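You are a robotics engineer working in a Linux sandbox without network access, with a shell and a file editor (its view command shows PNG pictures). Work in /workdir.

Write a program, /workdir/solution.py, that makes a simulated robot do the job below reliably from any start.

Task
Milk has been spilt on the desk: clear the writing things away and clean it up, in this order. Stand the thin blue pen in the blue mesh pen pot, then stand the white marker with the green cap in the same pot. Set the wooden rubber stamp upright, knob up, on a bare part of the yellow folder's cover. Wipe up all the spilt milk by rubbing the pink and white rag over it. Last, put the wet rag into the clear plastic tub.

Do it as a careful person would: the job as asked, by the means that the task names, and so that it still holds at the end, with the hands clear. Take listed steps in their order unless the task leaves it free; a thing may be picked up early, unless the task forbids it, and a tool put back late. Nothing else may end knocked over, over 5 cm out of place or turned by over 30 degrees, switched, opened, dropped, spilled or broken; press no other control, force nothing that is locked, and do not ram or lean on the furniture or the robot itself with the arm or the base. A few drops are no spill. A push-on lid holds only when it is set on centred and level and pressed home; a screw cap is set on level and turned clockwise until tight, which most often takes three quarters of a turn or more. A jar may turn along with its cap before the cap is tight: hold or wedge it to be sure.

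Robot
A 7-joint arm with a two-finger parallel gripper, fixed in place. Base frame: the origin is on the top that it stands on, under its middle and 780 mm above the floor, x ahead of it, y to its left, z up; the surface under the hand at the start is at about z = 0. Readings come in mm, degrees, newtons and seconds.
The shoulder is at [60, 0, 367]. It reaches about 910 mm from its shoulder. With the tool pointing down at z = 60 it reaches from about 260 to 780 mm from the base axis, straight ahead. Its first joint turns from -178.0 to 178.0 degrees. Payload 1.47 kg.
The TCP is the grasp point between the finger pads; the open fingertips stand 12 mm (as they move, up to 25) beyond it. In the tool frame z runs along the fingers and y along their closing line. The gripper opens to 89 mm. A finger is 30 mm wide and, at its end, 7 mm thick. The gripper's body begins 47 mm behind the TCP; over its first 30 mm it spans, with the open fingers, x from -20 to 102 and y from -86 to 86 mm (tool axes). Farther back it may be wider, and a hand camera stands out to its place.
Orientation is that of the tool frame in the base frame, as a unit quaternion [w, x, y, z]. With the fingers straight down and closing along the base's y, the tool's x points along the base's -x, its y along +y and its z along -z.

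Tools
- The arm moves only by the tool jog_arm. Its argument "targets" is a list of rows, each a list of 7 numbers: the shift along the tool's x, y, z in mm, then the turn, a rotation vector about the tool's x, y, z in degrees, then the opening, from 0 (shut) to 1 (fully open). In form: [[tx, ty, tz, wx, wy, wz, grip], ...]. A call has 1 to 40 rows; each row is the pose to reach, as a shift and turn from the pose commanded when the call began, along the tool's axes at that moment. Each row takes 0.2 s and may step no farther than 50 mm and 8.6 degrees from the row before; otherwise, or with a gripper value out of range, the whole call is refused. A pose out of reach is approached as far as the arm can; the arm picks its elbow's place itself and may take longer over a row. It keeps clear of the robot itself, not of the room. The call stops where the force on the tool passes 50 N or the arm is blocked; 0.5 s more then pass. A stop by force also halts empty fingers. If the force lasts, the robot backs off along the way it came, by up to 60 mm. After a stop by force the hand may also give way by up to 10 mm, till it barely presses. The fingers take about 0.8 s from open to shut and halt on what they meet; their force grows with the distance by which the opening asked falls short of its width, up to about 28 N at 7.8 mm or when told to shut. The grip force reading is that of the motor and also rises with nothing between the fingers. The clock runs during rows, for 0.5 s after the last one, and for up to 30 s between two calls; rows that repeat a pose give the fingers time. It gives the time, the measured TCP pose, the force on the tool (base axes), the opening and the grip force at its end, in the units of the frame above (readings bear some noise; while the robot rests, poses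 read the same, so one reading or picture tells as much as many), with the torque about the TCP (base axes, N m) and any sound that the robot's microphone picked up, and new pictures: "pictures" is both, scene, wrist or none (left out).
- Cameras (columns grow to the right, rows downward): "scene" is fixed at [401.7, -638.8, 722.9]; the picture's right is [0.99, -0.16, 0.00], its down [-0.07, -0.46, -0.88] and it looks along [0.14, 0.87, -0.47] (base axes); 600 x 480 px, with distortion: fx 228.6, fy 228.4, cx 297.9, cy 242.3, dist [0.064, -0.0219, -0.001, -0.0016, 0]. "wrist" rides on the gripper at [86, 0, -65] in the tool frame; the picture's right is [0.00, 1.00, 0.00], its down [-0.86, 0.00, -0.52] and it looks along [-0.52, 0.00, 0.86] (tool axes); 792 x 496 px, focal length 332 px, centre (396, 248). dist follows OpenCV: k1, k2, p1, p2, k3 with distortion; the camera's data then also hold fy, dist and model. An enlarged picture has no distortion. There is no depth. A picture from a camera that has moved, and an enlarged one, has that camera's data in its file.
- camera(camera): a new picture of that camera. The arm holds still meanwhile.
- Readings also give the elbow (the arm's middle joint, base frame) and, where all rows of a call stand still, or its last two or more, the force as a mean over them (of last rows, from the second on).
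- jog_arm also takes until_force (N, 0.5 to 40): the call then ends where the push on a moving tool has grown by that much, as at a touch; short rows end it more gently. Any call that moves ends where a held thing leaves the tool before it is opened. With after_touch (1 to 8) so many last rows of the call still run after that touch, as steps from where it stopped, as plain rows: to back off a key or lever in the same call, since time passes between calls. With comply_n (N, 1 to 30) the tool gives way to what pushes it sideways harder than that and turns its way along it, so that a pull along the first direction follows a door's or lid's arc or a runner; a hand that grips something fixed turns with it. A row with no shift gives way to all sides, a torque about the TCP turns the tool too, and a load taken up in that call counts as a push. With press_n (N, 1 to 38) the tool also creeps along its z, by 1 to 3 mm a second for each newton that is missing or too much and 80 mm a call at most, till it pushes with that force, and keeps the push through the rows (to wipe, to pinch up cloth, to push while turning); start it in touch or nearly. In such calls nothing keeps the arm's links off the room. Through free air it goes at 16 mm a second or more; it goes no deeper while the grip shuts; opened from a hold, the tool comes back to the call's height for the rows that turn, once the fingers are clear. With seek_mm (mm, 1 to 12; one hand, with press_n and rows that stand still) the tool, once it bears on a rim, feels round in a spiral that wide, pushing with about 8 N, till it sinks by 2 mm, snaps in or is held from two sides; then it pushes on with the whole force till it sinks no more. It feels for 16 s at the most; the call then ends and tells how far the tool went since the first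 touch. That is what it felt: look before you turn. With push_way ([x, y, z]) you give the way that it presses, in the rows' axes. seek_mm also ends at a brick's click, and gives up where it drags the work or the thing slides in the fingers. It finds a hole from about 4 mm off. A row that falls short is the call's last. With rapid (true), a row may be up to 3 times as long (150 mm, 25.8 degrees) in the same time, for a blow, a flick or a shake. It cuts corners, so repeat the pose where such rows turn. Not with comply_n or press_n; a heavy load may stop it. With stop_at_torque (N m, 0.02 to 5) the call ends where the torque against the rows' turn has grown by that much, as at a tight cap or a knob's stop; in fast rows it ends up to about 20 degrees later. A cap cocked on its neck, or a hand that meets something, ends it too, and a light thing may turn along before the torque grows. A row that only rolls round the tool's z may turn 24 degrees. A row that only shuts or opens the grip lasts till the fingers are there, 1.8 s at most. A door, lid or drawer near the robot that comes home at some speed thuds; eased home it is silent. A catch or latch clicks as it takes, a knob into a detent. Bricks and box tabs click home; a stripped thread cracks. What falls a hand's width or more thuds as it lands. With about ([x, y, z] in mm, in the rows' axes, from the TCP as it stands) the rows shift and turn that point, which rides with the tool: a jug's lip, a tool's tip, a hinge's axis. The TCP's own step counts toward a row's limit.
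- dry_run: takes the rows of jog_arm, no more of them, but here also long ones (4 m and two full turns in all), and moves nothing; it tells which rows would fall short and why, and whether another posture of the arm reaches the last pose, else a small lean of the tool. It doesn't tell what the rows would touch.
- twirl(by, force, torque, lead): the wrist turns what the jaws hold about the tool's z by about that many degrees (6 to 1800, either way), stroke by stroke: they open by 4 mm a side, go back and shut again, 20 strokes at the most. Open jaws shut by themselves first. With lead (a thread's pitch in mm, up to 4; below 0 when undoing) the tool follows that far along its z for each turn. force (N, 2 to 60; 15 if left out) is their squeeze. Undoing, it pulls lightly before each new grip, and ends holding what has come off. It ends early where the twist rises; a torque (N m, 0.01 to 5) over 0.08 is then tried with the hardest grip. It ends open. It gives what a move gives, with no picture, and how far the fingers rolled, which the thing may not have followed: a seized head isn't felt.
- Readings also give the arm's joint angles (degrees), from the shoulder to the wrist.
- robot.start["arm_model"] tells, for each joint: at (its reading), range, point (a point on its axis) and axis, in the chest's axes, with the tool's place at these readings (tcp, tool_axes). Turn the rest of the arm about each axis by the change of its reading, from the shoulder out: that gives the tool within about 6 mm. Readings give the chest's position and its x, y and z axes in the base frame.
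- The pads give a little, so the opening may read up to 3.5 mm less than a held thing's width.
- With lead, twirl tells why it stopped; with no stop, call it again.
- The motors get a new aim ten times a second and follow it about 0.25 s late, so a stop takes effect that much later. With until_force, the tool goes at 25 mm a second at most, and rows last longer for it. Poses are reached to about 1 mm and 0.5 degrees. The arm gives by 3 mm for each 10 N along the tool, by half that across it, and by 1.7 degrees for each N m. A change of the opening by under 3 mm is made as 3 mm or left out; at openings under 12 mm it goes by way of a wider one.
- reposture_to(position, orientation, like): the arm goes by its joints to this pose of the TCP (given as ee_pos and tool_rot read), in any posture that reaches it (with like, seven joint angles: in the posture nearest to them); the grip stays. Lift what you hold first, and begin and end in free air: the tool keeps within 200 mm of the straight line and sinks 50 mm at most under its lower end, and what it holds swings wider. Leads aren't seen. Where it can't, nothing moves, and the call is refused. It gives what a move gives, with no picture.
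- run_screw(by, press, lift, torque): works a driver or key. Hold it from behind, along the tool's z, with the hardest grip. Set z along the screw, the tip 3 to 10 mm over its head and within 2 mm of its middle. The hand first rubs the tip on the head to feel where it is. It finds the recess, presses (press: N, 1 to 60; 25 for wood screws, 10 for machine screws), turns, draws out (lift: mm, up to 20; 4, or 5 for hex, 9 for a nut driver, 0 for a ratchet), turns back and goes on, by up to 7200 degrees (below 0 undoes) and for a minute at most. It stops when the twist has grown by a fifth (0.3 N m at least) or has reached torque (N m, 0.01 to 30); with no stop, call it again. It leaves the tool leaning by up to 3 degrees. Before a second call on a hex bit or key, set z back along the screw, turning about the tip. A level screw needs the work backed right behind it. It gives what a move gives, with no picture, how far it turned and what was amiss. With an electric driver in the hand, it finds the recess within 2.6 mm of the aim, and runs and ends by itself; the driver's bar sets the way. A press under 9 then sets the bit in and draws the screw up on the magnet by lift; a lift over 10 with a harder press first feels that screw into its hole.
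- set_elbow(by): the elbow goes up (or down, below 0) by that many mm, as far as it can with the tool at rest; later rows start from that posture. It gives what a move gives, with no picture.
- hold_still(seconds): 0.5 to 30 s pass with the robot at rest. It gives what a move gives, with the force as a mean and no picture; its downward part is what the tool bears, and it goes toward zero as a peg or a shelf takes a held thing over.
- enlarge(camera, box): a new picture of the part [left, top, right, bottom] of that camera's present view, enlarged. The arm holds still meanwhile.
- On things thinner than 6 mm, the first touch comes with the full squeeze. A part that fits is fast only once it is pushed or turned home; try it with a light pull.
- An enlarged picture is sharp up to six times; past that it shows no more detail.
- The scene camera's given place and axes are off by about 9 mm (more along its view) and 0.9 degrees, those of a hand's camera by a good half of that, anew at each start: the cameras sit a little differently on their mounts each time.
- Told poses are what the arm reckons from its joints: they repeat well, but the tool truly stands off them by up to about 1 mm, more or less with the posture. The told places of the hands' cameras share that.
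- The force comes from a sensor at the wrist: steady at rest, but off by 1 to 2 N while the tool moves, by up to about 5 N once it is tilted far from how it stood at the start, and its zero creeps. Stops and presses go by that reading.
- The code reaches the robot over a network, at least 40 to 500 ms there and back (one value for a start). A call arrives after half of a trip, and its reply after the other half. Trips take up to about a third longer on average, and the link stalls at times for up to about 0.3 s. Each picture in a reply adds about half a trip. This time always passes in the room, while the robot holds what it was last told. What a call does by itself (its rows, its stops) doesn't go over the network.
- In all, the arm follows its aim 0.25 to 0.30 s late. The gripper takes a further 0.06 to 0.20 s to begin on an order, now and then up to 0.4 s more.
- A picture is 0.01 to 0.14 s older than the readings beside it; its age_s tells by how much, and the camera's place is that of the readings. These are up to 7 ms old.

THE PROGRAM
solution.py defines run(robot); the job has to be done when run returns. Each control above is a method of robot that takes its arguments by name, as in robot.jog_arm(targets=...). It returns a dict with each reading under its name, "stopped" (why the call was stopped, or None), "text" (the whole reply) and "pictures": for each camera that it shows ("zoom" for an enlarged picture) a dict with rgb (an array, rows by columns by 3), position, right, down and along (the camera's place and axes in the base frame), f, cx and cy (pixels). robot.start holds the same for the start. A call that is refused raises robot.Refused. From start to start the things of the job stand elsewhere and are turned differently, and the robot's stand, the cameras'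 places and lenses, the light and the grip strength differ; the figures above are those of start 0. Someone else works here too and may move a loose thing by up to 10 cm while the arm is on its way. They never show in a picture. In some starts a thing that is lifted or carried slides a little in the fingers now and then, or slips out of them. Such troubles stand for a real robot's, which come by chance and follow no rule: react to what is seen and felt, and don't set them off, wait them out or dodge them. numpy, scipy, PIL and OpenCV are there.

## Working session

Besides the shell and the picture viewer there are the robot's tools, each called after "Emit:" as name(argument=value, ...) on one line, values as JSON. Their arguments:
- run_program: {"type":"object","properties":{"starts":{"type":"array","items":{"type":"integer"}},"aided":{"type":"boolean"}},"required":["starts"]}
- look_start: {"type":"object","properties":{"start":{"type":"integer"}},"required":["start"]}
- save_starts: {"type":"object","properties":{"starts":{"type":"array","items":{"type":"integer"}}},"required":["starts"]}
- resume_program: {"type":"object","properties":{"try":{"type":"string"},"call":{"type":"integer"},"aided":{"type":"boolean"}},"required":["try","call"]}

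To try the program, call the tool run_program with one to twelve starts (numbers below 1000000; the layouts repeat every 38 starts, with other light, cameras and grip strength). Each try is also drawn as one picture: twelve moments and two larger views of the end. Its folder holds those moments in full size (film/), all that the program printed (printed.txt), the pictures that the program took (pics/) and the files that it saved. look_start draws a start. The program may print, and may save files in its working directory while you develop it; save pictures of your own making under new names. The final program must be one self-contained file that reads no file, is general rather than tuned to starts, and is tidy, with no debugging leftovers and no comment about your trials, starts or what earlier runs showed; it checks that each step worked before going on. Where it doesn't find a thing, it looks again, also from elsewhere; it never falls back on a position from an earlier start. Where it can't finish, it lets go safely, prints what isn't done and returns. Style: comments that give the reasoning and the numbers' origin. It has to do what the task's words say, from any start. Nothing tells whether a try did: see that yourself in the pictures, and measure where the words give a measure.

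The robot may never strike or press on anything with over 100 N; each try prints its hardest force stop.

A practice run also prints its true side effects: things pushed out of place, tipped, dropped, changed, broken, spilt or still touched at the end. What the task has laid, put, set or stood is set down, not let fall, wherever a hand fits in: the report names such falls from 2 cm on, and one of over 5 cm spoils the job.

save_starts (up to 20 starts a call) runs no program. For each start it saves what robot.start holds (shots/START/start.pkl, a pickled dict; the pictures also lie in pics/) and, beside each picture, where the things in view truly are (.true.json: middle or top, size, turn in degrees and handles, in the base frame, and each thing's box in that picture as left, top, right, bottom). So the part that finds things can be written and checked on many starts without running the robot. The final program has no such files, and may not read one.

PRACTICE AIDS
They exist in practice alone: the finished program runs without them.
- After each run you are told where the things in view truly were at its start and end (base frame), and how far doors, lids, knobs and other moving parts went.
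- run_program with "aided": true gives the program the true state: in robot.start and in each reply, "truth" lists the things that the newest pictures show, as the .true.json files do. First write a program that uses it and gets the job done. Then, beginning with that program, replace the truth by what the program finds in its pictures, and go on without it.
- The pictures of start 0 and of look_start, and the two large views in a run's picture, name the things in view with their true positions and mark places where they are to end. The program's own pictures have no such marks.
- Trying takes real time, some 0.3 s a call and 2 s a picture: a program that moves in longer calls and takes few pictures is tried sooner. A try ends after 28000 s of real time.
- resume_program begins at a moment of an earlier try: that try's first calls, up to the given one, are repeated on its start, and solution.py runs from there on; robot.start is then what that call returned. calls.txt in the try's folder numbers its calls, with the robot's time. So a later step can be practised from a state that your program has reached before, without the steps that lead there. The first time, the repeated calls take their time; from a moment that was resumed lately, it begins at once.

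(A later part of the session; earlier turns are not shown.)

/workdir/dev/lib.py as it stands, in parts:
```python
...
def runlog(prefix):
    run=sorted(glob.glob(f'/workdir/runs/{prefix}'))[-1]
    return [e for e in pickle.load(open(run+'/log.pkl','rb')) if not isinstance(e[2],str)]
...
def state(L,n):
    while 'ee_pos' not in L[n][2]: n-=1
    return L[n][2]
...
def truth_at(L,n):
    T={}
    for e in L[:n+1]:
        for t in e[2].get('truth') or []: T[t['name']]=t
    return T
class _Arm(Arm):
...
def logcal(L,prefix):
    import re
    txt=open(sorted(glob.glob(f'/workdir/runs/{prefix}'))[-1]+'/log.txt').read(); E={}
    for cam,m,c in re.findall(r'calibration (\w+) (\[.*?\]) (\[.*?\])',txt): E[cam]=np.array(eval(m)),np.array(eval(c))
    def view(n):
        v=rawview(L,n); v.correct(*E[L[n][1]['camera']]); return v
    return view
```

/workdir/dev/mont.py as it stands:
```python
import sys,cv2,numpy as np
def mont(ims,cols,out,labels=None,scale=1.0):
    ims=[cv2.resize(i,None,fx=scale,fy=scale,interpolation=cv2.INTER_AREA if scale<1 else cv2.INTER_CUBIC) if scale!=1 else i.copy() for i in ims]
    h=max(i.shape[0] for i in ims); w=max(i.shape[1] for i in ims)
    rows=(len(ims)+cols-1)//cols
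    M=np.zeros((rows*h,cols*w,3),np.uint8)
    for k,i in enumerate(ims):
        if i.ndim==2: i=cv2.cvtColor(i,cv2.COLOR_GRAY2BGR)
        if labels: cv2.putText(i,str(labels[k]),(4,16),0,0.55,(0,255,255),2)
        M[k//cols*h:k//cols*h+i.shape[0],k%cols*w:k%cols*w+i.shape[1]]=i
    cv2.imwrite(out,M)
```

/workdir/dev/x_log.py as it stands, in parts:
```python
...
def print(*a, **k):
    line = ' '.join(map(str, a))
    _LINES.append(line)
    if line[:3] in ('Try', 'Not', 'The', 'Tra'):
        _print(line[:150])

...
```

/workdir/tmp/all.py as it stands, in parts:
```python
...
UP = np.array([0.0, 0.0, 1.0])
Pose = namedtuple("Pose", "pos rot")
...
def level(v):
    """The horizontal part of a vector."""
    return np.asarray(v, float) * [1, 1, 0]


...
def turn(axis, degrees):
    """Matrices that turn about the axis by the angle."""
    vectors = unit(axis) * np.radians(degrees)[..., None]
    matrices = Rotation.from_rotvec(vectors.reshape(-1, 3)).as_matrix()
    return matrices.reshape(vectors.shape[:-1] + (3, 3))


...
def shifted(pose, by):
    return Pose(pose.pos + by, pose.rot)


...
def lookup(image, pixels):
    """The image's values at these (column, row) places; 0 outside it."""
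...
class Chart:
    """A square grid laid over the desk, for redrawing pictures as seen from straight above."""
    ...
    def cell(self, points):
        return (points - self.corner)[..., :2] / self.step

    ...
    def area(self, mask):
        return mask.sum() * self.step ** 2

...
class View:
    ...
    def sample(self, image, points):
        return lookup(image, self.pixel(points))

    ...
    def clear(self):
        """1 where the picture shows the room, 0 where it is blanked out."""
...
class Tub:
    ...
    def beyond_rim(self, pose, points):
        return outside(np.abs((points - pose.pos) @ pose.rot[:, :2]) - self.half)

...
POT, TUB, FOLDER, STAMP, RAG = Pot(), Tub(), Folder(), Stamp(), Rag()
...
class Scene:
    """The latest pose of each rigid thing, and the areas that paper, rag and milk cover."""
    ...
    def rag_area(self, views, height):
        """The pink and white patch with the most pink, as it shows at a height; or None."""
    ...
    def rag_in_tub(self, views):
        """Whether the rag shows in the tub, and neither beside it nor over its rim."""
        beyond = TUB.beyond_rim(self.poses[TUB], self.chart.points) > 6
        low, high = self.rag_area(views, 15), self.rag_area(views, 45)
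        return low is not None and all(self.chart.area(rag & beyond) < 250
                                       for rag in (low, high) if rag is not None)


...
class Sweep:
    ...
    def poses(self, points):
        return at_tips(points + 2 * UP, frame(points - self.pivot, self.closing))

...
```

View /workdir/tmp/b.png

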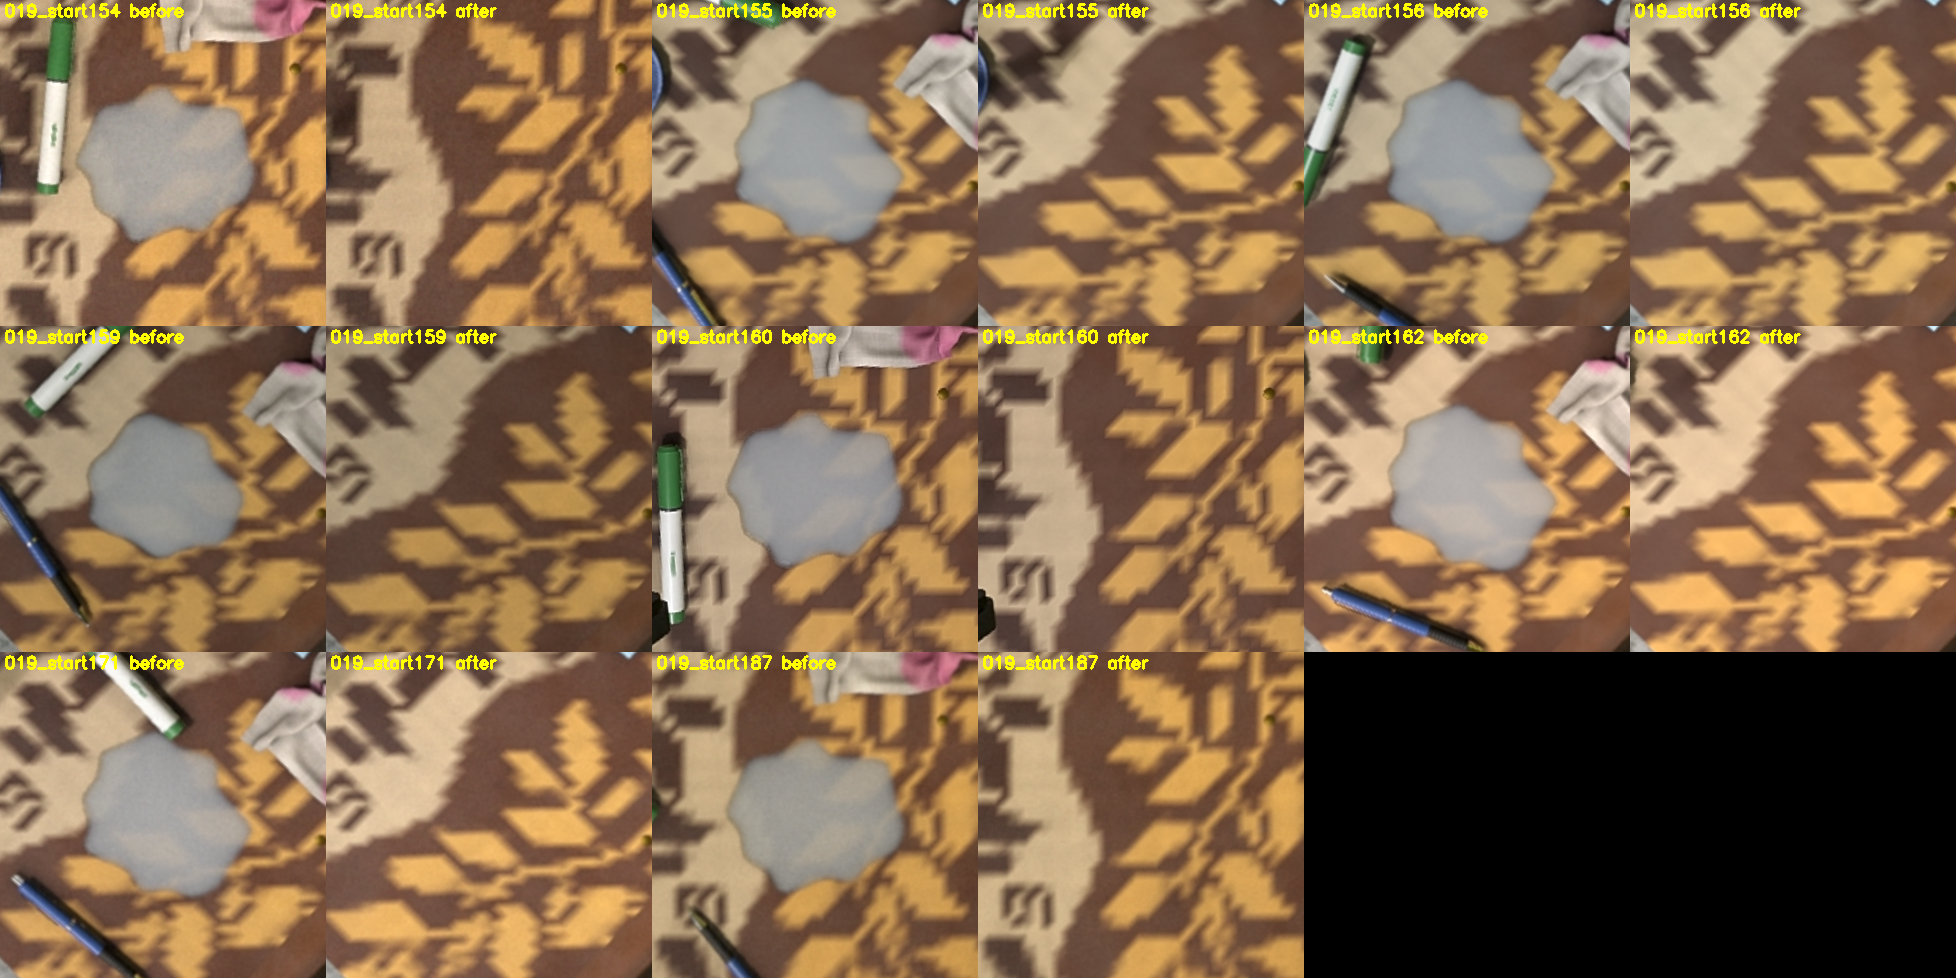

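```bash
cd /workdir && cat dev/lv.py; sed -n 232,243p runs/019_start154/log.txt | cut -c1-140;  sed -n 305,315p runs/019_start154/log.txt | cut -c1-140; sed -n 532,541p runs/019_start154/log.txt | cut -c1-140; sed -n 578,588p runs/019_start154/log.txt | cut -c1-140
```

```text
import sys,glob,pickle,cv2; sys.path.insert(0,'/workdir/dev')
from mont import mont
cols,sc=int(sys.argv[1]),float(sys.argv[2]); ims=[];names=[]
for a in sys.argv[3:]:
    if 'start' in a:
        L=[e for e in pickle.load(open(sorted(glob.glob(f'/workdir/runs/{a}'))[-1]+'/log.pkl','rb')) if not isinstance(e[2],str)]; run=a; continue
    p=next(iter(L[int(a)][2]['pictures'].values()))
    ims.append(cv2.resize(cv2.imdecode(p['rgb'],1)[...,::-1],None,fx=sc,fy=sc,interpolation=cv2.INTER_AREA)); names.append(f'{run} {a}')
mont(ims,cols,'/workdir/tmp/a.png',names)
  183 t295 jog_arm 19 {'press_n': np.float64(6.5), 'push_way': [-0.22609600624430862, -0.1881097957590738, 0.9557694809418501]} [698.2  83.4
  184 dry_run 
  185 t300 jog_arm 19 {'press_n': np.float64(6.5), 'push_way': [-0.18464221919512575, -0.02901211972100036, 0.98237749760466]} [738.8  47.7 
  186 t303 jog_arm 11  [737.8  47.8 211.6] F[0.  0.3 0.1] w4.1  
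  187 t305 repostu   [717.2 -65.1 281.6] F[0.2 0.2 0.4] w4.1  
  188 t307 repostu   [ 690.8 -157.2  232. ] F[-0.2  1.8  1.6] w4.1  
  189 camera 
  190 t310 repostu   [ 570.5 -122.5  199.5] F[-0.7  2.2  2.2] w4.1  
  191 camera 
  192 enlarge 
      milk seen 3 views [([726.0, -29.0], 4987), ([679.0, 30.0], 268), ([669.0, -25.0], 87)]
== rub 
  248 t412 jog_arm 20 {'press_n': np.float64(6.6), 'push_way': [0.20006454597501894, -0.08322234289899356, 0.9762418855418017]} [660.8  76.5
  249 dry_run 
  250 t415 jog_arm 10 {'press_n': np.float64(6.6), 'push_way': [0.40000959317924956, 0.10860078484197733, 0.9100539516403837]} [691.2  -7.6 
  251 t418 jog_arm 11  [689.5  -7.8 211.3] F[ 0.7 -0.5 -0.7] w4.1  
  252 t423 repostu   [ 675.  -186.2  233.3] F[-0.1  1.4  1.7] w4.1  
  253 camera 
  254 t426 repostu   [ 553.9 -150.4  200.3] F[-0.7  2.   2.3] w4.1  
  255 camera 
  256 enlarge 
      milk seen 3 views [([696.0, 1.0], 8862)]
== rub 
  447 t763 jog_arm 20 {'press_n': np.float64(7.1), 'push_way': [-0.10871024104157645, -0.010193335326927816, 0.9940212167793981]} [667.4 -43
  448 dry_run 
  449 t764 jog_arm 3 {'press_n': np.float64(7.1), 'push_way': [-0.13238933667449002, 0.0623129716611164, 0.9892371591775398]} [697.2 -48.7  
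  450 t767 jog_arm 11  [696.5 -48.9 212. ] F[-0.1 -0.1  0.6] w3.5  
  451 t770 repostu   [ 673.2 -188.6  232.4] F[-0.2  1.   2.5] w3.5  
  452 camera 
  453 t773 repostu   [ 552.1 -152.   199.5] F[-0.6  2.   2.7] w3.5  
  454 camera 
  455 enlarge 
      milk seen 3 views [([697.0, -55.0], 1475), ([715.0, -19.0], 62)]
      milk [728.1  19.1   0. ] 22050 rag [815.7 217.5   0. ] 18888
  483 t818 repostu   [330.8  73.1 270.3] F[-0.3  0.1  0.8] w3.5  
  484 t821 repostu   [ 630.6 -174.5  310.3] F[-0.4  1.8  2.4] w3.5  
  485 t822 repostu   [ 619.8 -166.7  232.8] F[-0.6  1.4  2.7] w3.5  
  486 camera 
  487 t824 repostu   [ 622.2 -167.   489.1] F[-0.4  1.3  2.4] w3.5  
  488 t830 repostu   [579.  186.5 473.3] F[-1.3  1.3  1.1] w3.5  
  489 t832 repostu   [574.  182.4 232.2] F[-0.7  0.6  0.5] w3.5  
  490 camera 
  491 enlarge 
      milk seen 3 views [([651.0, 28.0], 31)]
```

```bash
cd /workdir && python3 dev/lv.py 3 0.8 019_start154 189 191 192 253 255 256 452 454 455 486 490 491; grep "calibration" runs/019_*/log.txt | cut -c1-140
```

```text
runs/019_start154/log.txt:      calibration wrist [-5.6, -2.97, -11.5, -0.0, -0.62, -0.17] [0.05, -0.02] 754
runs/019_start154/log.txt:      calibration scene [-11.82, 7.82, -24.28, 0.32, -0.81, 0.6] [0.01, -0.0] 1014
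runs/019_start155/log.txt:      calibration wrist [0.93, -2.8, 2.5, -0.22, 0.17, -0.16] [0.0, -0.06] 780
runs/019_start155/log.txt:      calibration scene [-5.85, -1.89, 1.23, 0.27, -0.17, -0.14] [0.0, -0.06] 1340
runs/019_start156/log.txt:      calibration wrist [-7.84, 1.35, 0.48, -0.05, -0.55, -0.15] [-0.01, -0.07] 988
runs/019_start156/log.txt:      calibration scene [1.85, -3.93, 1.95, 0.15, -0.39, 0.35] [-0.01, -0.09] 1314
runs/019_start159/log.txt:      calibration wrist [-4.4, 1.18, -9.7, -0.42, -0.53, 0.05] [0.01, -0.05] 1003
runs/019_start159/log.txt:      calibration scene [1.06, -1.98, 5.13, 0.26, -0.08, 0.69] [0.01, -0.08] 1608
runs/019_start160/log.txt:      calibration wrist [1.33, 4.39, -7.81, 0.01, -0.12, 0.19] [0.02, -0.07] 771
runs/019_start160/log.txt:      calibration scene [10.27, -5.0, -3.01, -0.33, 0.48, 0.11] [-0.01, -0.09] 1073
runs/019_start162/log.txt:      calibration wrist [-1.84, -4.75, 1.88, -0.23, -0.2, 0.23] [0.05, -0.04] 735
runs/019_start162/log.txt:      calibration scene [5.57, -7.63, -16.16, 0.56, -0.31, -0.3] [-0.01, -0.05] 1078
runs/019_start171/log.txt:      calibration wrist [0.33, -1.44, 2.2, 0.01, 0.26, -0.15] [0.03, -0.04] 945
runs/019_start171/log.txt:      calibration scene [-6.94, -2.62, -4.78, 0.24, 0.46, 0.24] [0.01, -0.05] 1309
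runs/019_start187/log.txt:      calibration wrist [-3.75, -0.05, 3.6, -0.04, 0.05, -0.23] [0.04, -0.0] 794
runs/019_start187/log.txt:      calibration scene [-2.21, -5.29, 2.74, 0.01, -0.17, 0.02] [0.05, -0.01] 929
```

View /workdir/tmp/a.png

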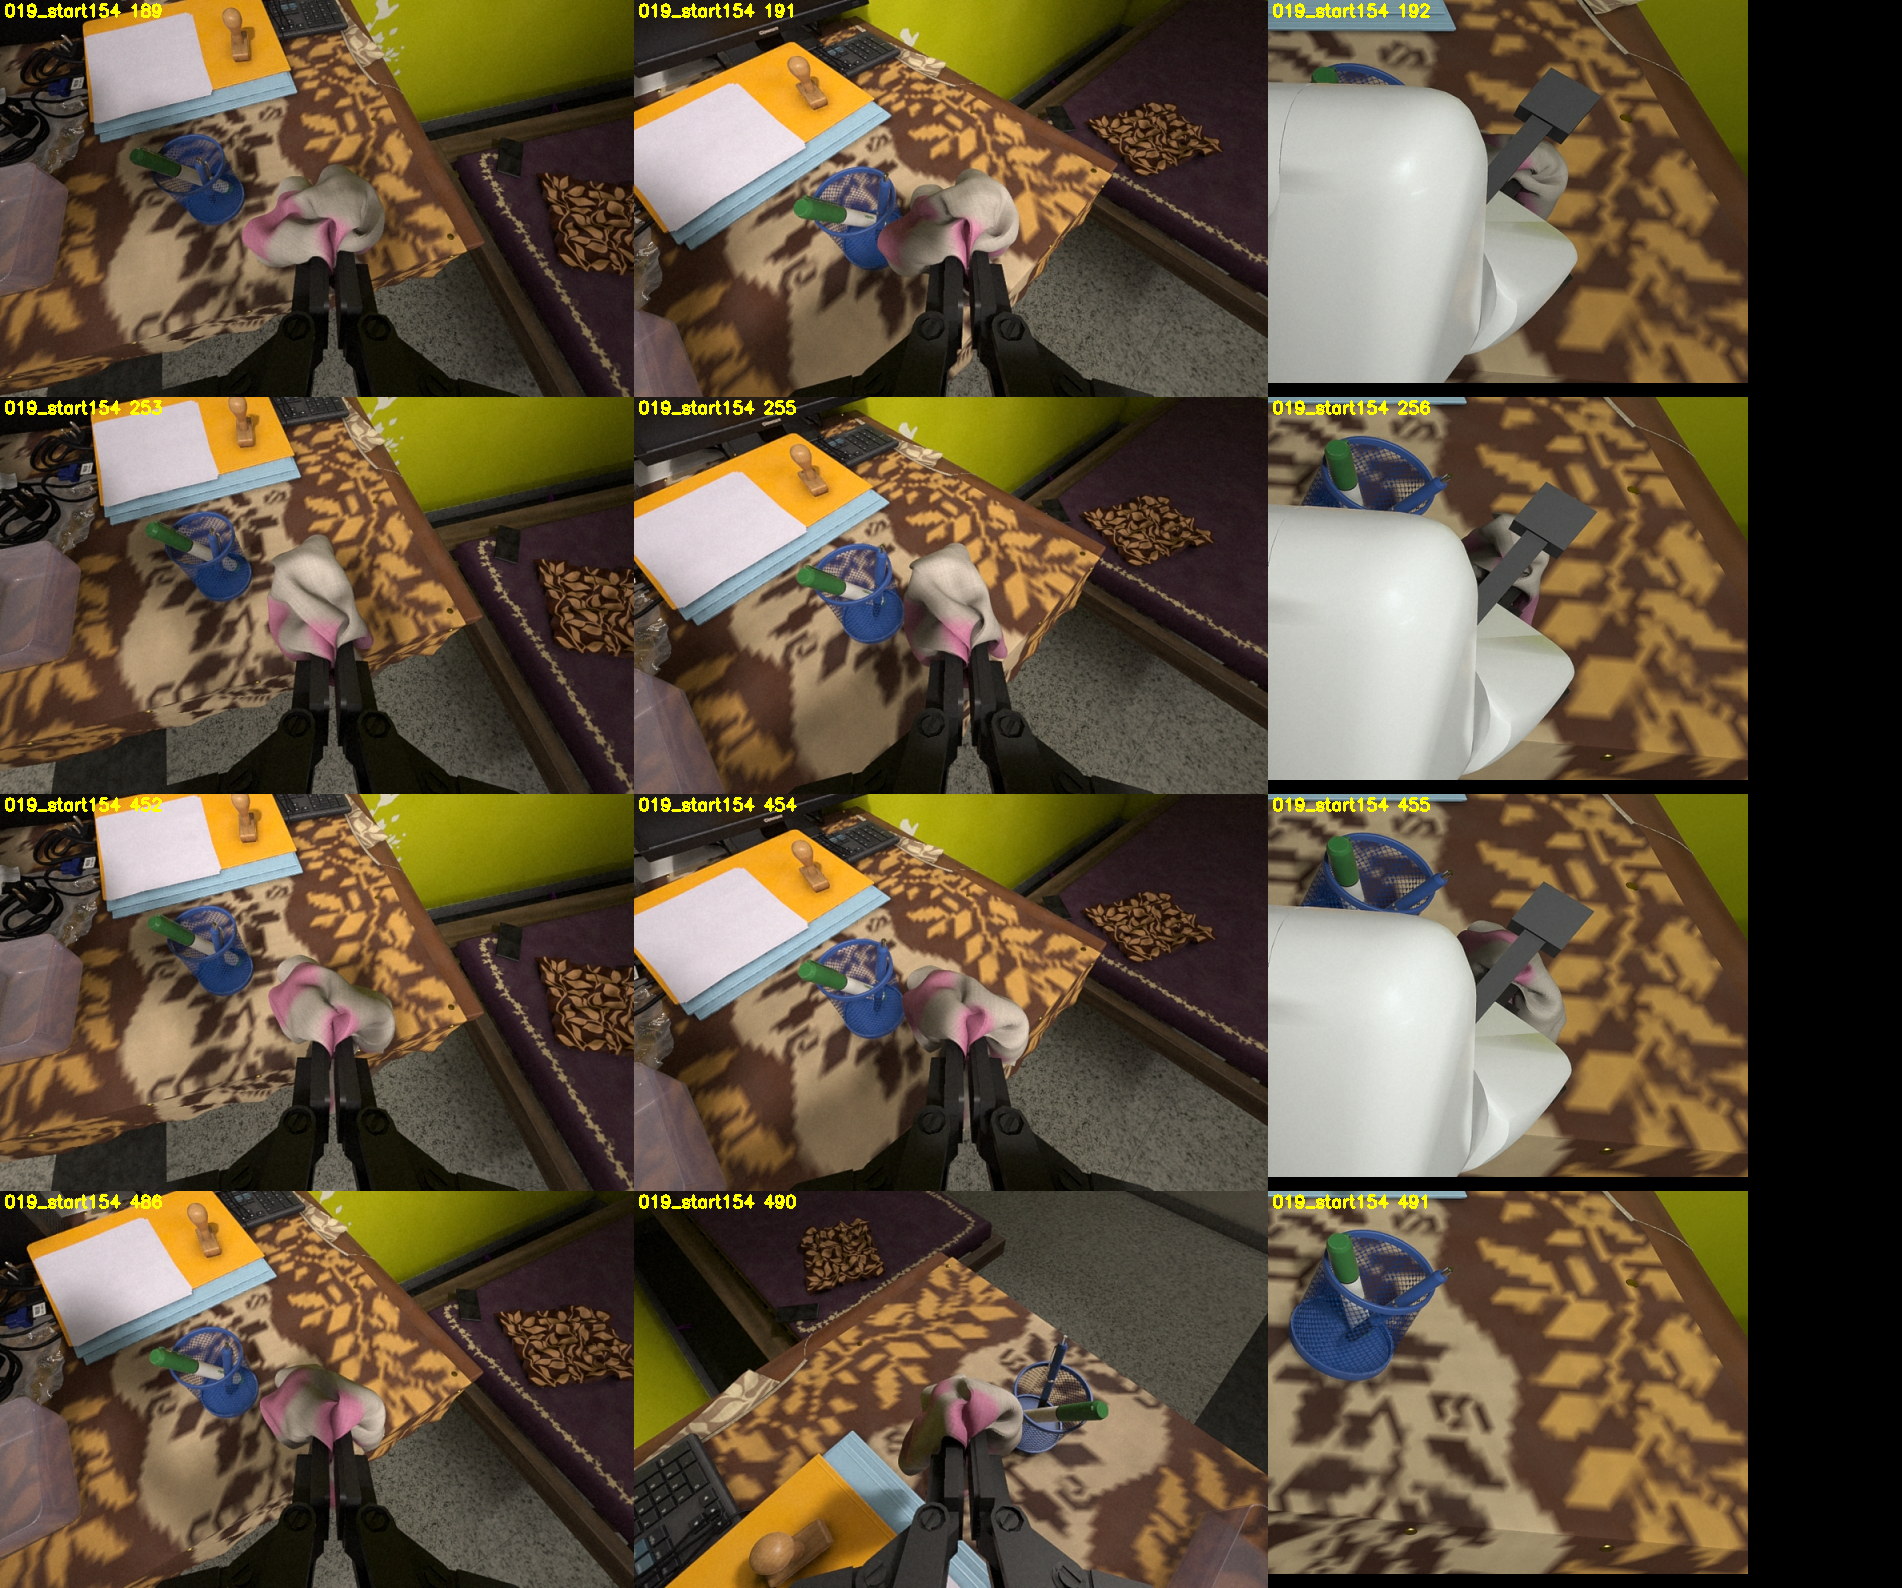

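```bash
cd /workdir && python3 - <<'E'
import sys; sys.path.insert(0,'dev')
from lib import *
L=runlog('019_start155')
names={}
for i,e in enumerate(L):
    for t in e[2].get('truth') or []:
        names.setdefault(t['name'],[]).append((i,t))
print([ (n,len(v)) for n,v in names.items()])
for n in names:
    if 'ctrl' in n or 'keyboard' in n: print(n,[(i,t['centre'][2]) for i,t in names[n]][:80]); print(names[n][0][1])
E
grep -h "key" runs/01[0-7]_*/*.txt | grep -v "^ " | head -5 | cut -c1-200; ls runs/019_start155
```

```text
[('pen', 236), ('pen pot', 236), ('marker pen', 236), ('rubber stamp', 236), ('yellow folder', 236), ('pink rag', 236), ('clear tub', 236), ('computer case', 5), ('far lead connector', 9), ('near video lead plug', 38), ('far lead plug', 3), ('far power lead', 2), ('middle paper sheet', 117), ('top paper sheet', 124), ('bottom paper sheet', 135), ('small bubble wrap scrap', 30), ('document wallet', 9), ('computer power button', 2), ('lower blue folder cover', 164), ('lower blue folder', 164), ('upper blue folder cover', 163), ('upper blue folder', 164), ('yellow folder cover', 132), ('keyboard cord', 50), ('video lead', 119), ('near lead plug', 47), ('near power lead', 38), ('crumpled plastic bag', 40), ('near lead connector', 35), ('large bubble wrap', 14), ('far video lead plug', 12), ('usb stick', 13), ('keyboard', 9), ('down key', 7), ('up key', 3), ('right ctrl key', 21), ('right shift key', 18), ('left key', 22), ('right monitor screen', 4), ('number pad zero key', 28), ('right key', 5), ('number pad dot key', 8), ('number pad one key', 5), ('number pad enter key', 26), ('number pad two key', 5), ('number pad plus key', 8), ('number pad three key', 3), ('number pad six key', 3), ('number pad nine key', 3), ('number pad times key', 3)]
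keyboard cord [(7, 9.0), (8, 9.0), (9, 9.0), (76, 9.0), (125, 9.0), (126, 9.0), (127, 9.0), (128, 9.0), (129, 9.0), (130, 9.0), (131, 9.0), (132, 9.0), (133, 9.0), (134, 9.0), (135, 9.0), (136, 9.0), (137, 9.0), (138, 9.0), (139, 9.0), (140, 9.0), (141, 9.0), (142, 9.0), (145, 9.0), (146, 9.0), (160, 9.0), (161, 9.0), (162, 9.0), (163, 9.0), (176, 9.0), (177, 9.0), (178, 9.0), (179, 9.0), (180, 9.0), (181, 9.0), (182, 9.0), (183, 9.0), (184, 9.0), (185, 9.0), (186, 9.0), (187, 9.0), (188, 9.0), (189, 9.0), (190, 9.0), (191, 9.0), (192, 9.0), (193, 9.0), (194, 9.0), (223, 9.0), (224, 9.0), (225, 9.0)]
{'name': 'keyboard cord', 'centre': [755.0, -206.0, 9.0], 'corners': [[900.0, -175.0, 13.0], [612.0, -122.0, 4.0], [612.0, -122.0, 4.0], [811.0, -268.0, 20.0]], 'top_z': 21.0}
keyboard [(125, 7.0), (126, 7.0), (160, 7.0), (178, 7.0), (179, 7.0), (180, 7.0), (181, 7.0), (188, 7.0), (189, 7.0)]
{'name': 'keyboard', 'centre': [776.0, -162.0, 7.0], 'size': [442.0, 130.0, 14.0], 'yaw': -45.0, 'tilt': 0, 'foot_top_z': [0.0, 15.0]}
right ctrl key [(127, 16.0), (128, 16.0), (129, 16.0), (130, 16.0), (131, 16.0), (132, 16.0), (133, 16.0), (134, 16.0), (135, 16.0), (136, 15.0), (137, 14.0), (138, 14.0), (139, 16.0), (140, 16.0), (141, 16.0), (142, 16.0), (145, 16.0), (146, 16.0), (157, 16.0), (158, 16.0), (159, 16.0)]
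{'name': 'right ctrl key', 'centre': [781.0, -236.0, 16.0], 'handles': [[781.0, -236.0, 19.0]], 'moves': 'slides', 'axis': [0.0, 0.0, -1.0], 'now': -0.0, 'shut_open': [0.0, 3.0]}
calls.txt
film
film.png
log.pkl
log.txt
pics
printed.txt
solution.py
```

```bash
cd /workdir && cat > dev/keys.py <<'E'
import sys; sys.path.insert(0,'dev')
from lib import *
for run in sorted(sum([glob.glob('runs/'+a) for a in sys.argv[1:]],[])):
    L=runlog(run[5:]); out=[]; 
    for i,e in enumerate(L):
        k={t['name'][:-4]:t['now'] for t in e[2].get('truth') or [] if t['name'].endswith(' key') and t['now']>0.05}
        if k: out.append((i,state(L,i)['ft_force'][2],k))
    T=truth_at(L,len(L)); F=T['yellow folder']; s=(np.array(T['rubber stamp']['centre'])-F['centre'])@turn(UP,F['yaw'])
    print(run[5:],'stamp on cover',s[:2].round(),out[:8])
T=truth_at(L,len(L)); F=T['yellow folder']
if len(sys.argv)>2:
  for n,t in T.items():
    if 'key' in n or 'folder' in n: print(n,((np.array(t['centre'])-F['centre'])@turn(UP,F['yaw'])).round(),t.get('size',''))
E
python3 dev/keys.py '01[679]_*' 019_start155
```

```text
016_start111 stamp on cover [-434. -337.] []
016_start76 stamp on cover [-243. -420.] []
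016_start88 stamp on cover [-264. -331.] []
016_start94 stamp on cover [-445. -344.] []
016_start96 stamp on cover [-246. -419.] []
016_start99 stamp on cover [-415. -319.] []
017_start111 stamp on cover [107. -67.] []
017_start88 stamp on cover [ 91. -65.] []
017_start94 stamp on cover [ 97. -61.] []
017_start96 stamp on cover [109. -61.] []
017_start99 stamp on cover [110. -63.] [(134, 0.3, {'right ctrl': 0.4}), (135, 0.3, {'right ctrl': 0.4})]
019_start154 stamp on cover [101. -55.] []
019_start155 stamp on cover [109. -50.] [(134, 0.4, {'right ctrl': 0.3}), (135, 0.3, {'right ctrl': 0.3}), (136, 0.7, {'right ctrl': 1.1}), (137, 1.4, {'right ctrl': 1.6}), (138, 1.4, {'right ctrl': 1.6})]
019_start155 stamp on cover [109. -50.] [(134, 0.4, {'right ctrl': 0.3}), (135, 0.3, {'right ctrl': 0.3}), (136, 0.7, {'right ctrl': 1.1}), (137, 1.4, {'right ctrl': 1.6}), (138, 1.4, {'right ctrl': 1.6})]
019_start156 stamp on cover [ 96. -65.] [(161, 2.6, {'right shift': 0.2}), (162, 2.6, {'right shift': 0.2})]
019_start159 stamp on cover [ 98. -64.] [(154, -0.2, {'right ctrl': 0.1}), (155, 0.7, {'right ctrl': 0.9}), (156, 0.7, {'right ctrl': 0.9})]
019_start160 stamp on cover [ 95. -66.] []
019_start162 stamp on cover [104. -63.] []
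019_start171 stamp on cover [ 93. -67.] []
019_start187 stamp on cover [114. -60.] []
yellow folder [0. 0. 0.] [350.0, 249.0, 1.0]
lower blue folder cover [  4. -47.  -9.] 
lower blue folder [  5. -48. -11.] [338.0, 240.0, 1.0]
upper blue folder cover [ -1. -31.  -4.] 
upper blue folder [ -0. -32.  -6.] [338.0, 240.0, 1.0]
yellow folder cover [0. 1. 2.] 
keyboard cord [128.   5. -16.] 
keyboard [117.  52. -18.] [442.0, 130.0, 14.0]
down key [214.  -7.  -9.] 
up key [216.  11.  -9.] 
left key [195.  -5.  -9.] 
right ctrl key [167.  -2.  -9.] 
right shift key [157.  18.  -9.] 
right key [233.  -9.  -9.] 
number pad zero key [266. -13.  -9.] 
number pad one key [259.   7.  -9.] 
del key [201.  50.  -9.] 
number pad two key [278.   5.  -9.] 
number pad dot key [294. -16.  -9.] 
number pad enter key [314.  -8.  -9.] 
number pad three key [296.   3.  -9.] 
number pad four key [261.  26.  -9.] 
```

```bash
cd /workdir && awk '/== stow_rag/{f=1} f{print}' runs/019_start156/log.txt | cut -c1-150 | grep -v "dry_run\|TRUTH" | grep -n "" | sed -n '1,32p'; grep -n "Trying\|^== " runs/019_start156/log.txt | tail -12
```

```text
1:== stow_rag 
2:  228 t398 jog_arm 13  [ 467.1 -294.2  240.6] F[ 0.6  0.6 -0.1] w2.9  
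3:  229 camera 
4:  230 enlarge 
5:  231 t400 jog_arm 1  [ 466.1 -293.4  239.1] F[ 0.6  0.6 -0.3] w2.9  
6:  232 t403 jog_arm 13  [ 466.5 -294.7  114.4] F[ 0.4  0.5 -0.1] w2.9  
7:  233 t406 jog_arm 2 {'until_force': 6} [ 466.9 -294.1   54.4] F[0.3 0.7 0.5] w2.9  
8:  234 enlarge 
9:  235 t409 jog_arm 1  [ 466.7 -293.8   54.4] F[0.3 0.7 0.3] w39.7  
10:  236 t411 jog_arm 9  [ 466.2 -293.7  164.6] F[ 0.7  0.6 -0.3] w39.7  
11:  237 t413 jog_arm 1  [ 466.7 -293.3  164.9] F[ 0.6  0.8 -0.2] w89.0  
12:  238 t414 repostu   [ 498.  -265.9  228.9] F[0.5 1.  0.1] w89.0  
13:  239 camera 
14:  240 t416 repostu   [ 426.6 -307.2  229.2] F[0.3 1.1 0. ] w89.0  
15:  241 camera 
16:  242 t419 repostu   [ 405.2 -187.2  192.6] F[-0.3  1.5  0. ] w89.0  
17:  243 camera 
18:      fit tub 3v 0.41 at [ 466.8 -293.3   30. ] z[0.0, 0.0, 1.0] err [-0.2  1.7  0. ] 0.2s
19:Trying again: the rag isn't seen in the tub
20:== recover 
21:  245 t422 jog_arm 3  [ 405.3 -187.1  218.9] F[0.  1.3 0.2] w89.0  
22:  246 t422 jog_arm 1  [ 405.2 -187.1  218.8] F[-0.1  1.3  0.2] w89.0  
23:== survey 
24:  247 t425 repostu   [ 468.9 -245.9  462.9] F[-0.2  1.3 -0.2] w89.0  
25:  248 camera 
26:  249 t427 repostu   [ 540.1 -370.9  328.5] F[-0.5  1.3 -0.2] w89.0  
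27:  250 camera 
28:  251 enlarge 
29:  252 t432 repostu   [ 319.2 -532.9  295.3] F[0.2 0.  0.5] w89.0  
30:  253 camera 
31:  254 t436 repostu   [ 396.4 -274.9  311.1] F[0.2 0.9 0. ] w89.0  
32:  255 camera 
207:== put  folder
237:== pinch_rag 
249:== rub 
293:== stow_rag 
312:Trying again: the rag isn't seen in the tub
313:== recover 
317:== survey 
346:== stow_rag 
347:== pinch_rag 
376:== survey 
405:== stow_rag 
406:== pinch_rag 
```

```bash
cd /workdir && sed -n '340,440p' runs/019_start156/log.txt | cut -c1-130 | grep -v "dry_run\|TRUTH\|repostu\|fit pen\|fit mar\|fit st\|fit pot" | awk '{printf "%s |", $0} NR%2==0{print ""}' | sed 's/  */ /g'; python3 dev/lv.py 3 0.8 019_start156 239 241 243; python3 - <<'E'
import sys; sys.path.insert(0,'dev')
from lib import *
L=runlog('019_start156')
last=None
for i in range(230,len(L)):
    t=[t for t in L[i][2].get('truth') or [] if t['name']=='pink rag'][0]
    if t['centre']!=last and i%4==0: print(i,t['centre'],t.get('top_z'),end='; '); last=t['centre']
E
```

```text
 267 camera | fit tub 3v 0.35 at [ 467. -293.8 30. ] z[0.0, 0.0, 1.0] err [-0. 1.2 -0. ] 0.2s |
 milk [ 602.9 -531.2 0. ] 12138 rag [ 481.8 -287.8 0. ] 15306 |== stow_rag |
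== pinch_rag | 268 t456 jog_arm 1 [ 425.3 -284.4 229. ] F[ 0. 0.8 -0.1] w69.4 |
 270 t462 jog_arm 1 {'until_force': 12} [ 474.6 -292. 85.8] F[ 0.1 0.8 -0.3] w69.4 | 271 camera |
 272 enlarge | 273 t467 jog_arm 2 {'until_force': 12} [ 474.7 -291.9 30.8] F[-0.3 1.2 3.4] w70.4 |
 274 camera | 275 enlarge |
 276 t470 jog_arm 1 [ 477.1 -293.2 35.8] F[-0.4 1.6 11.4] w9.0 | 277 t473 jog_arm 11 [ 476.2 -293. 214.6] F[ 0.1 1. -0.5] w8.0 |
 279 t478 jog_arm 18 [ 470.7 -296.9 242.1] F[ 0.4 0.3 -0.4] w7.7 | 280 camera |
 281 enlarge | 282 t480 jog_arm 1 [ 470.6 -296.9 242.1] F[ 0.3 0.2 -0.3] w7.7 |
 283 t484 jog_arm 13 [ 470.8 -298. 116.4] F[0.6 0.1 0. ] w7.7 | 284 t487 jog_arm 2 {'until_force': 6} [ 470.8 -297.2 56.9] F[0. 0.2 0.1] w7.7 |
 285 enlarge | 286 t489 jog_arm 1 [ 470.8 -297. 56.9] F[0.7 0.4 0.2] w39.7 |
 287 t492 jog_arm 9 [ 470.2 -297. 167.2] F[0.4 0.3 0.3] w39.7 | 288 t493 jog_arm 1 [ 470.1 -297. 167. ] F[0.4 0.2 0.3] w89.0 |
 290 camera | 292 camera |
 294 camera | fit tub 3v 0.40 at [ 466.7 -294.2 30. ] z[0.0, 0.0, 1.0] err [-0.3 1.8 -0. ] 0.2s |
== survey | 296 camera |
 298 camera | 299 enlarge |
 301 camera | 303 camera |
 304 enlarge | 306 camera |
 308 camera | 309 enlarge |
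 fit tub 6v 0.39 at [ 467.2 -294.2 30. ] z[0.0, 0.0, 1.0] err [ 0.2 1.8 -0. ] 0.4s | 311 camera |
 313 camera | 315 camera |
 fit tub 3v 0.37 at [ 467.2 -295.3 30. ] z[0.0, 0.0, 1.0] err [ 0.2 0.7 -0. ] 0.2s | milk [ 602.9 -531.2 0. ] 12138 rag [ 478.2 -283.7 0. ] 15431 |
== stow_rag |== pinch_rag |
 316 t536 jog_arm 1 [ 425.7 -285.2 228.9] F[0.3 0.9 0. ] w70.1 | 318 t542 jog_arm 1 {'until_force': 12} [ 471.5 -295. 82.8] F[0.5 0.9 0.2] w70.1 |
 319 camera | 320 enlarge |
 321 t547 jog_arm 2 {'until_force': 12} [ 470.9 -294.1 27.5] F[0.8 0.5 1.7] w70.4 | 322 camera |
 323 enlarge | 324 t551 jog_arm 1 [ 473.8 -295.2 32.6] F[1.7 0.5 9.9] w7.7 |
 325 t554 jog_arm 11 [ 472. -294.1 211.1] F[ 0.3 0.9 -0.2] w7.7 | 327 t559 jog_arm 12 [ 471.8 -298.3 242.9] F[0.8 0.3 0.1] w7.0 |
 328 camera | 329 enlarge |
 330 t561 jog_arm 1 [ 470.3 -298.9 241.7] F[0.5 0.7 0. ] w7.0 | 331 t564 jog_arm 13 [ 470.8 -298.8 117.3] F[ 0.7 0.5 -0.2] w7.0 |
 332 t567 jog_arm 2 {'until_force': 6} [ 470.5 -299.2 56.7] F[0.6 0.4 0.1] w7.0 | 333 enlarge |
 334 t570 jog_arm 1 [ 470.5 -299.2 56.9] F[0.8 0.5 0.2] w40.3 | 335 t572 jog_arm 9 [ 471.1 -299.2 167.2] F[ 0.5 0.5 -0.1] w40.3 |
 336 t574 jog_arm 1 [ 471.3 -299.3 167. ] F[ 0.5 0.4 -0.1] w89.0 | 338 camera |
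 340 camera | 342 camera |
 fit tub 3v 0.33 at [ 466.5 -294.5 30. ] z[0.0, 0.0, 1.0] err [-0.5 1.5 -0. ] 0.2s |The job is done. |
cpu 81.989318379 |232 [462.0, -286.0, 47.0] 116.0; 236 [466.0, -278.0, 20.0] 53.0; 276 [476.0, -291.0, 18.0] 59.0; 280 [470.0, -298.0, 216.0] 264.0; 284 [470.0, -298.0, 33.0] 79.0; 288 [474.0, -299.0, 26.0] 72.0; 324 [470.0, -301.0, 23.0] 64.0; 328 [472.0, -301.0, 226.0] 274.0; 332 [472.0, -303.0, 42.0] 88.0; 336 [465.0, -306.0, 25.0] 69.0; 
```

View /workdir/tmp/a.png

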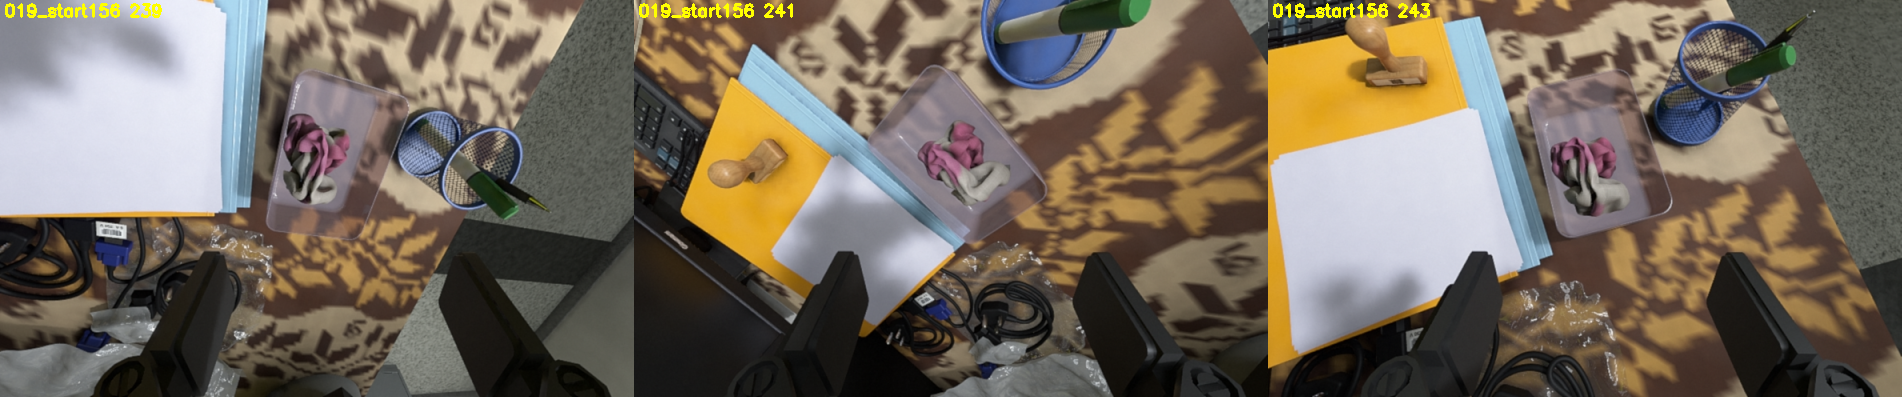

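```bash
cd /workdir && cat > dev/t_tub.py <<'E'
import sys; sys.path.insert(0,'dev')
from lib import *
import re
ims=[];names=[]
for run in sorted(sum([glob.glob('runs/'+a) for a in sys.argv[1:]],[])):
    pre=run[5:]; L=runlog(pre); view=logcal(L,pre); txt=open(run+'/log.txt').read()
    tail=txt[txt.index('== stow_rag'):]
    cams=[int(n) for n in re.findall(r'^\s+(\d+) camera',tail,re.M)]
    T=truth_at(L,len(L)); F=T['yellow folder']; R=turn(UP,F['yaw'])
    S=Scene(Pose(np.array(F['centre'])+2*UP,R@turn([1,0,0],6.0)))
    t=T['clear tub']; S.poses[TUB]=Pose(level(t['centre']),turn(UP,t['yaw']+90.))
    for k,idx in enumerate((cams[1:4],cams[4:10])):
        V=[view(i) for i in idx]; out=[]
        for h in (15,45):
            rag=S.rag_area(V,h); beyond=TUB.beyond_rim(S.poses[TUB],S.chart.points)>6
            out.append(None if rag is None else (int(S.chart.area(rag)),int(S.chart.area(rag&beyond))))
            if os.environ.get('DRAW') and pre[-3:] in os.environ['DRAW']:
                ch=Chart(S.poses[TUB].pos,150,1.0); P=ch.points+h*UP
                im=(sum(v.sample(v.rgb*v.clear[...,None],P) for v in V)/np.maximum(sum(v.sample(v.clear,P) for v in V),1)[...,None]).astype(np.uint8)
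                for m,c in ((lookup(rag.astype(np.float32),S.chart.cell(P))>.5,(0,255,0)),(TUB.beyond_rim(S.poses[TUB],P)<6,(0,0,255))):
                    cv2.drawContours(im,cv2.findContours(m.astype(np.uint8),cv2.RETR_LIST,1)[0],-1,c,1)
                ims.append(im[...,::-1].copy()); names.append(f'{pre[9:]} {k} h{h}')
        true=S.poses[TUB]; neg=[]
        for d in ([0,45,0],[0,-45,0],[70,0,0],[-70,0,0]):
            S.poses[TUB]=shifted(true,true.rot@d); neg.append(int(S.rag_in_tub(V)))
        S.poses[TUB]=true
        print(pre[9:],k,out,S.rag_in_tub(V),neg,end=' | ')
    print()
if ims: mont(ims,4,'/workdir/tmp/a.png',names)
E
DRAW=156,160 python3 dev/t_tub.py '017_*' '019_*'
```

```text
111 0 [(11243, 0), (7943, 0)] True [0, 0, 0, 0] | 111 1 [(10525, 0), (8706, 0)] True [0, 0, 0, 0] | 
88 0 [(11887, 0), (9850, 0)] True [0, 0, 0, 0] | 88 1 [(10975, 0), (10337, 0)] True [0, 0, 0, 0] | 
94 0 [(9431, 0), (7937, 0)] True [0, 0, 0, 0] | 94 1 [(10000, 0), (8606, 0)] True [0, 0, 0, 0] | 
96 0 [(12037, 0), (8506, 0)] True [0, 0, 0, 0] | 96 1 [(11387, 0), (9925, 0)] True [0, 0, 0, 0] | 
99 0 [(9712, 0), (7606, 0)] True [0, 0, 0, 0] | 99 1 [(9431, 0), (8331, 0)] True [0, 0, 0, 0] | 
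154 0 [(2081, 0), (2493, 0)] True [0, 0, 0, 0] | 154 1 [(3143, 0), (2556, 0)] True [0, 0, 0, 1] | 
155 0 [(6406, 0), (5306, 0)] True [0, 0, 0, 0] | 155 1 [(7393, 0), (6518, 0)] True [0, 0, 0, 0] | 
156 0 [(13368, 562), (10506, 0)] False [0, 0, 0, 0] | 156 1 [(15881, 1487), (13112, 462)] False [0, 0, 0, 0] | 
159 0 [(10306, 0), (8950, 0)] True [0, 0, 0, 0] | 159 1 [(10418, 0), (10312, 0)] True [0, 0, 0, 0] | 
160 0 [(11387, 0), (8431, 0)] True [0, 0, 0, 0] | 160 1 [(11118, 0), (9093, 0)] True [0, 0, 0, 0] | 
162 0 [(11343, 0), (8750, 0)] True [0, 0, 0, 0] | 162 1 [(10643, 0), (9512, 0)] True [0, 0, 0, 0] | 
171 0 [(11681, 0), (8462, 0)] True [0, 0, 0, 0] | 171 1 [(11218, 0), (9937, 0)] True [0, 0, 0, 0] | 
187 0 [(10362, 0), (7162, 0)] True [0, 0, 0, 0] | 187 1 [(10218, 0), (8375, 0)] True [0, 0, 0, 0] | 
```

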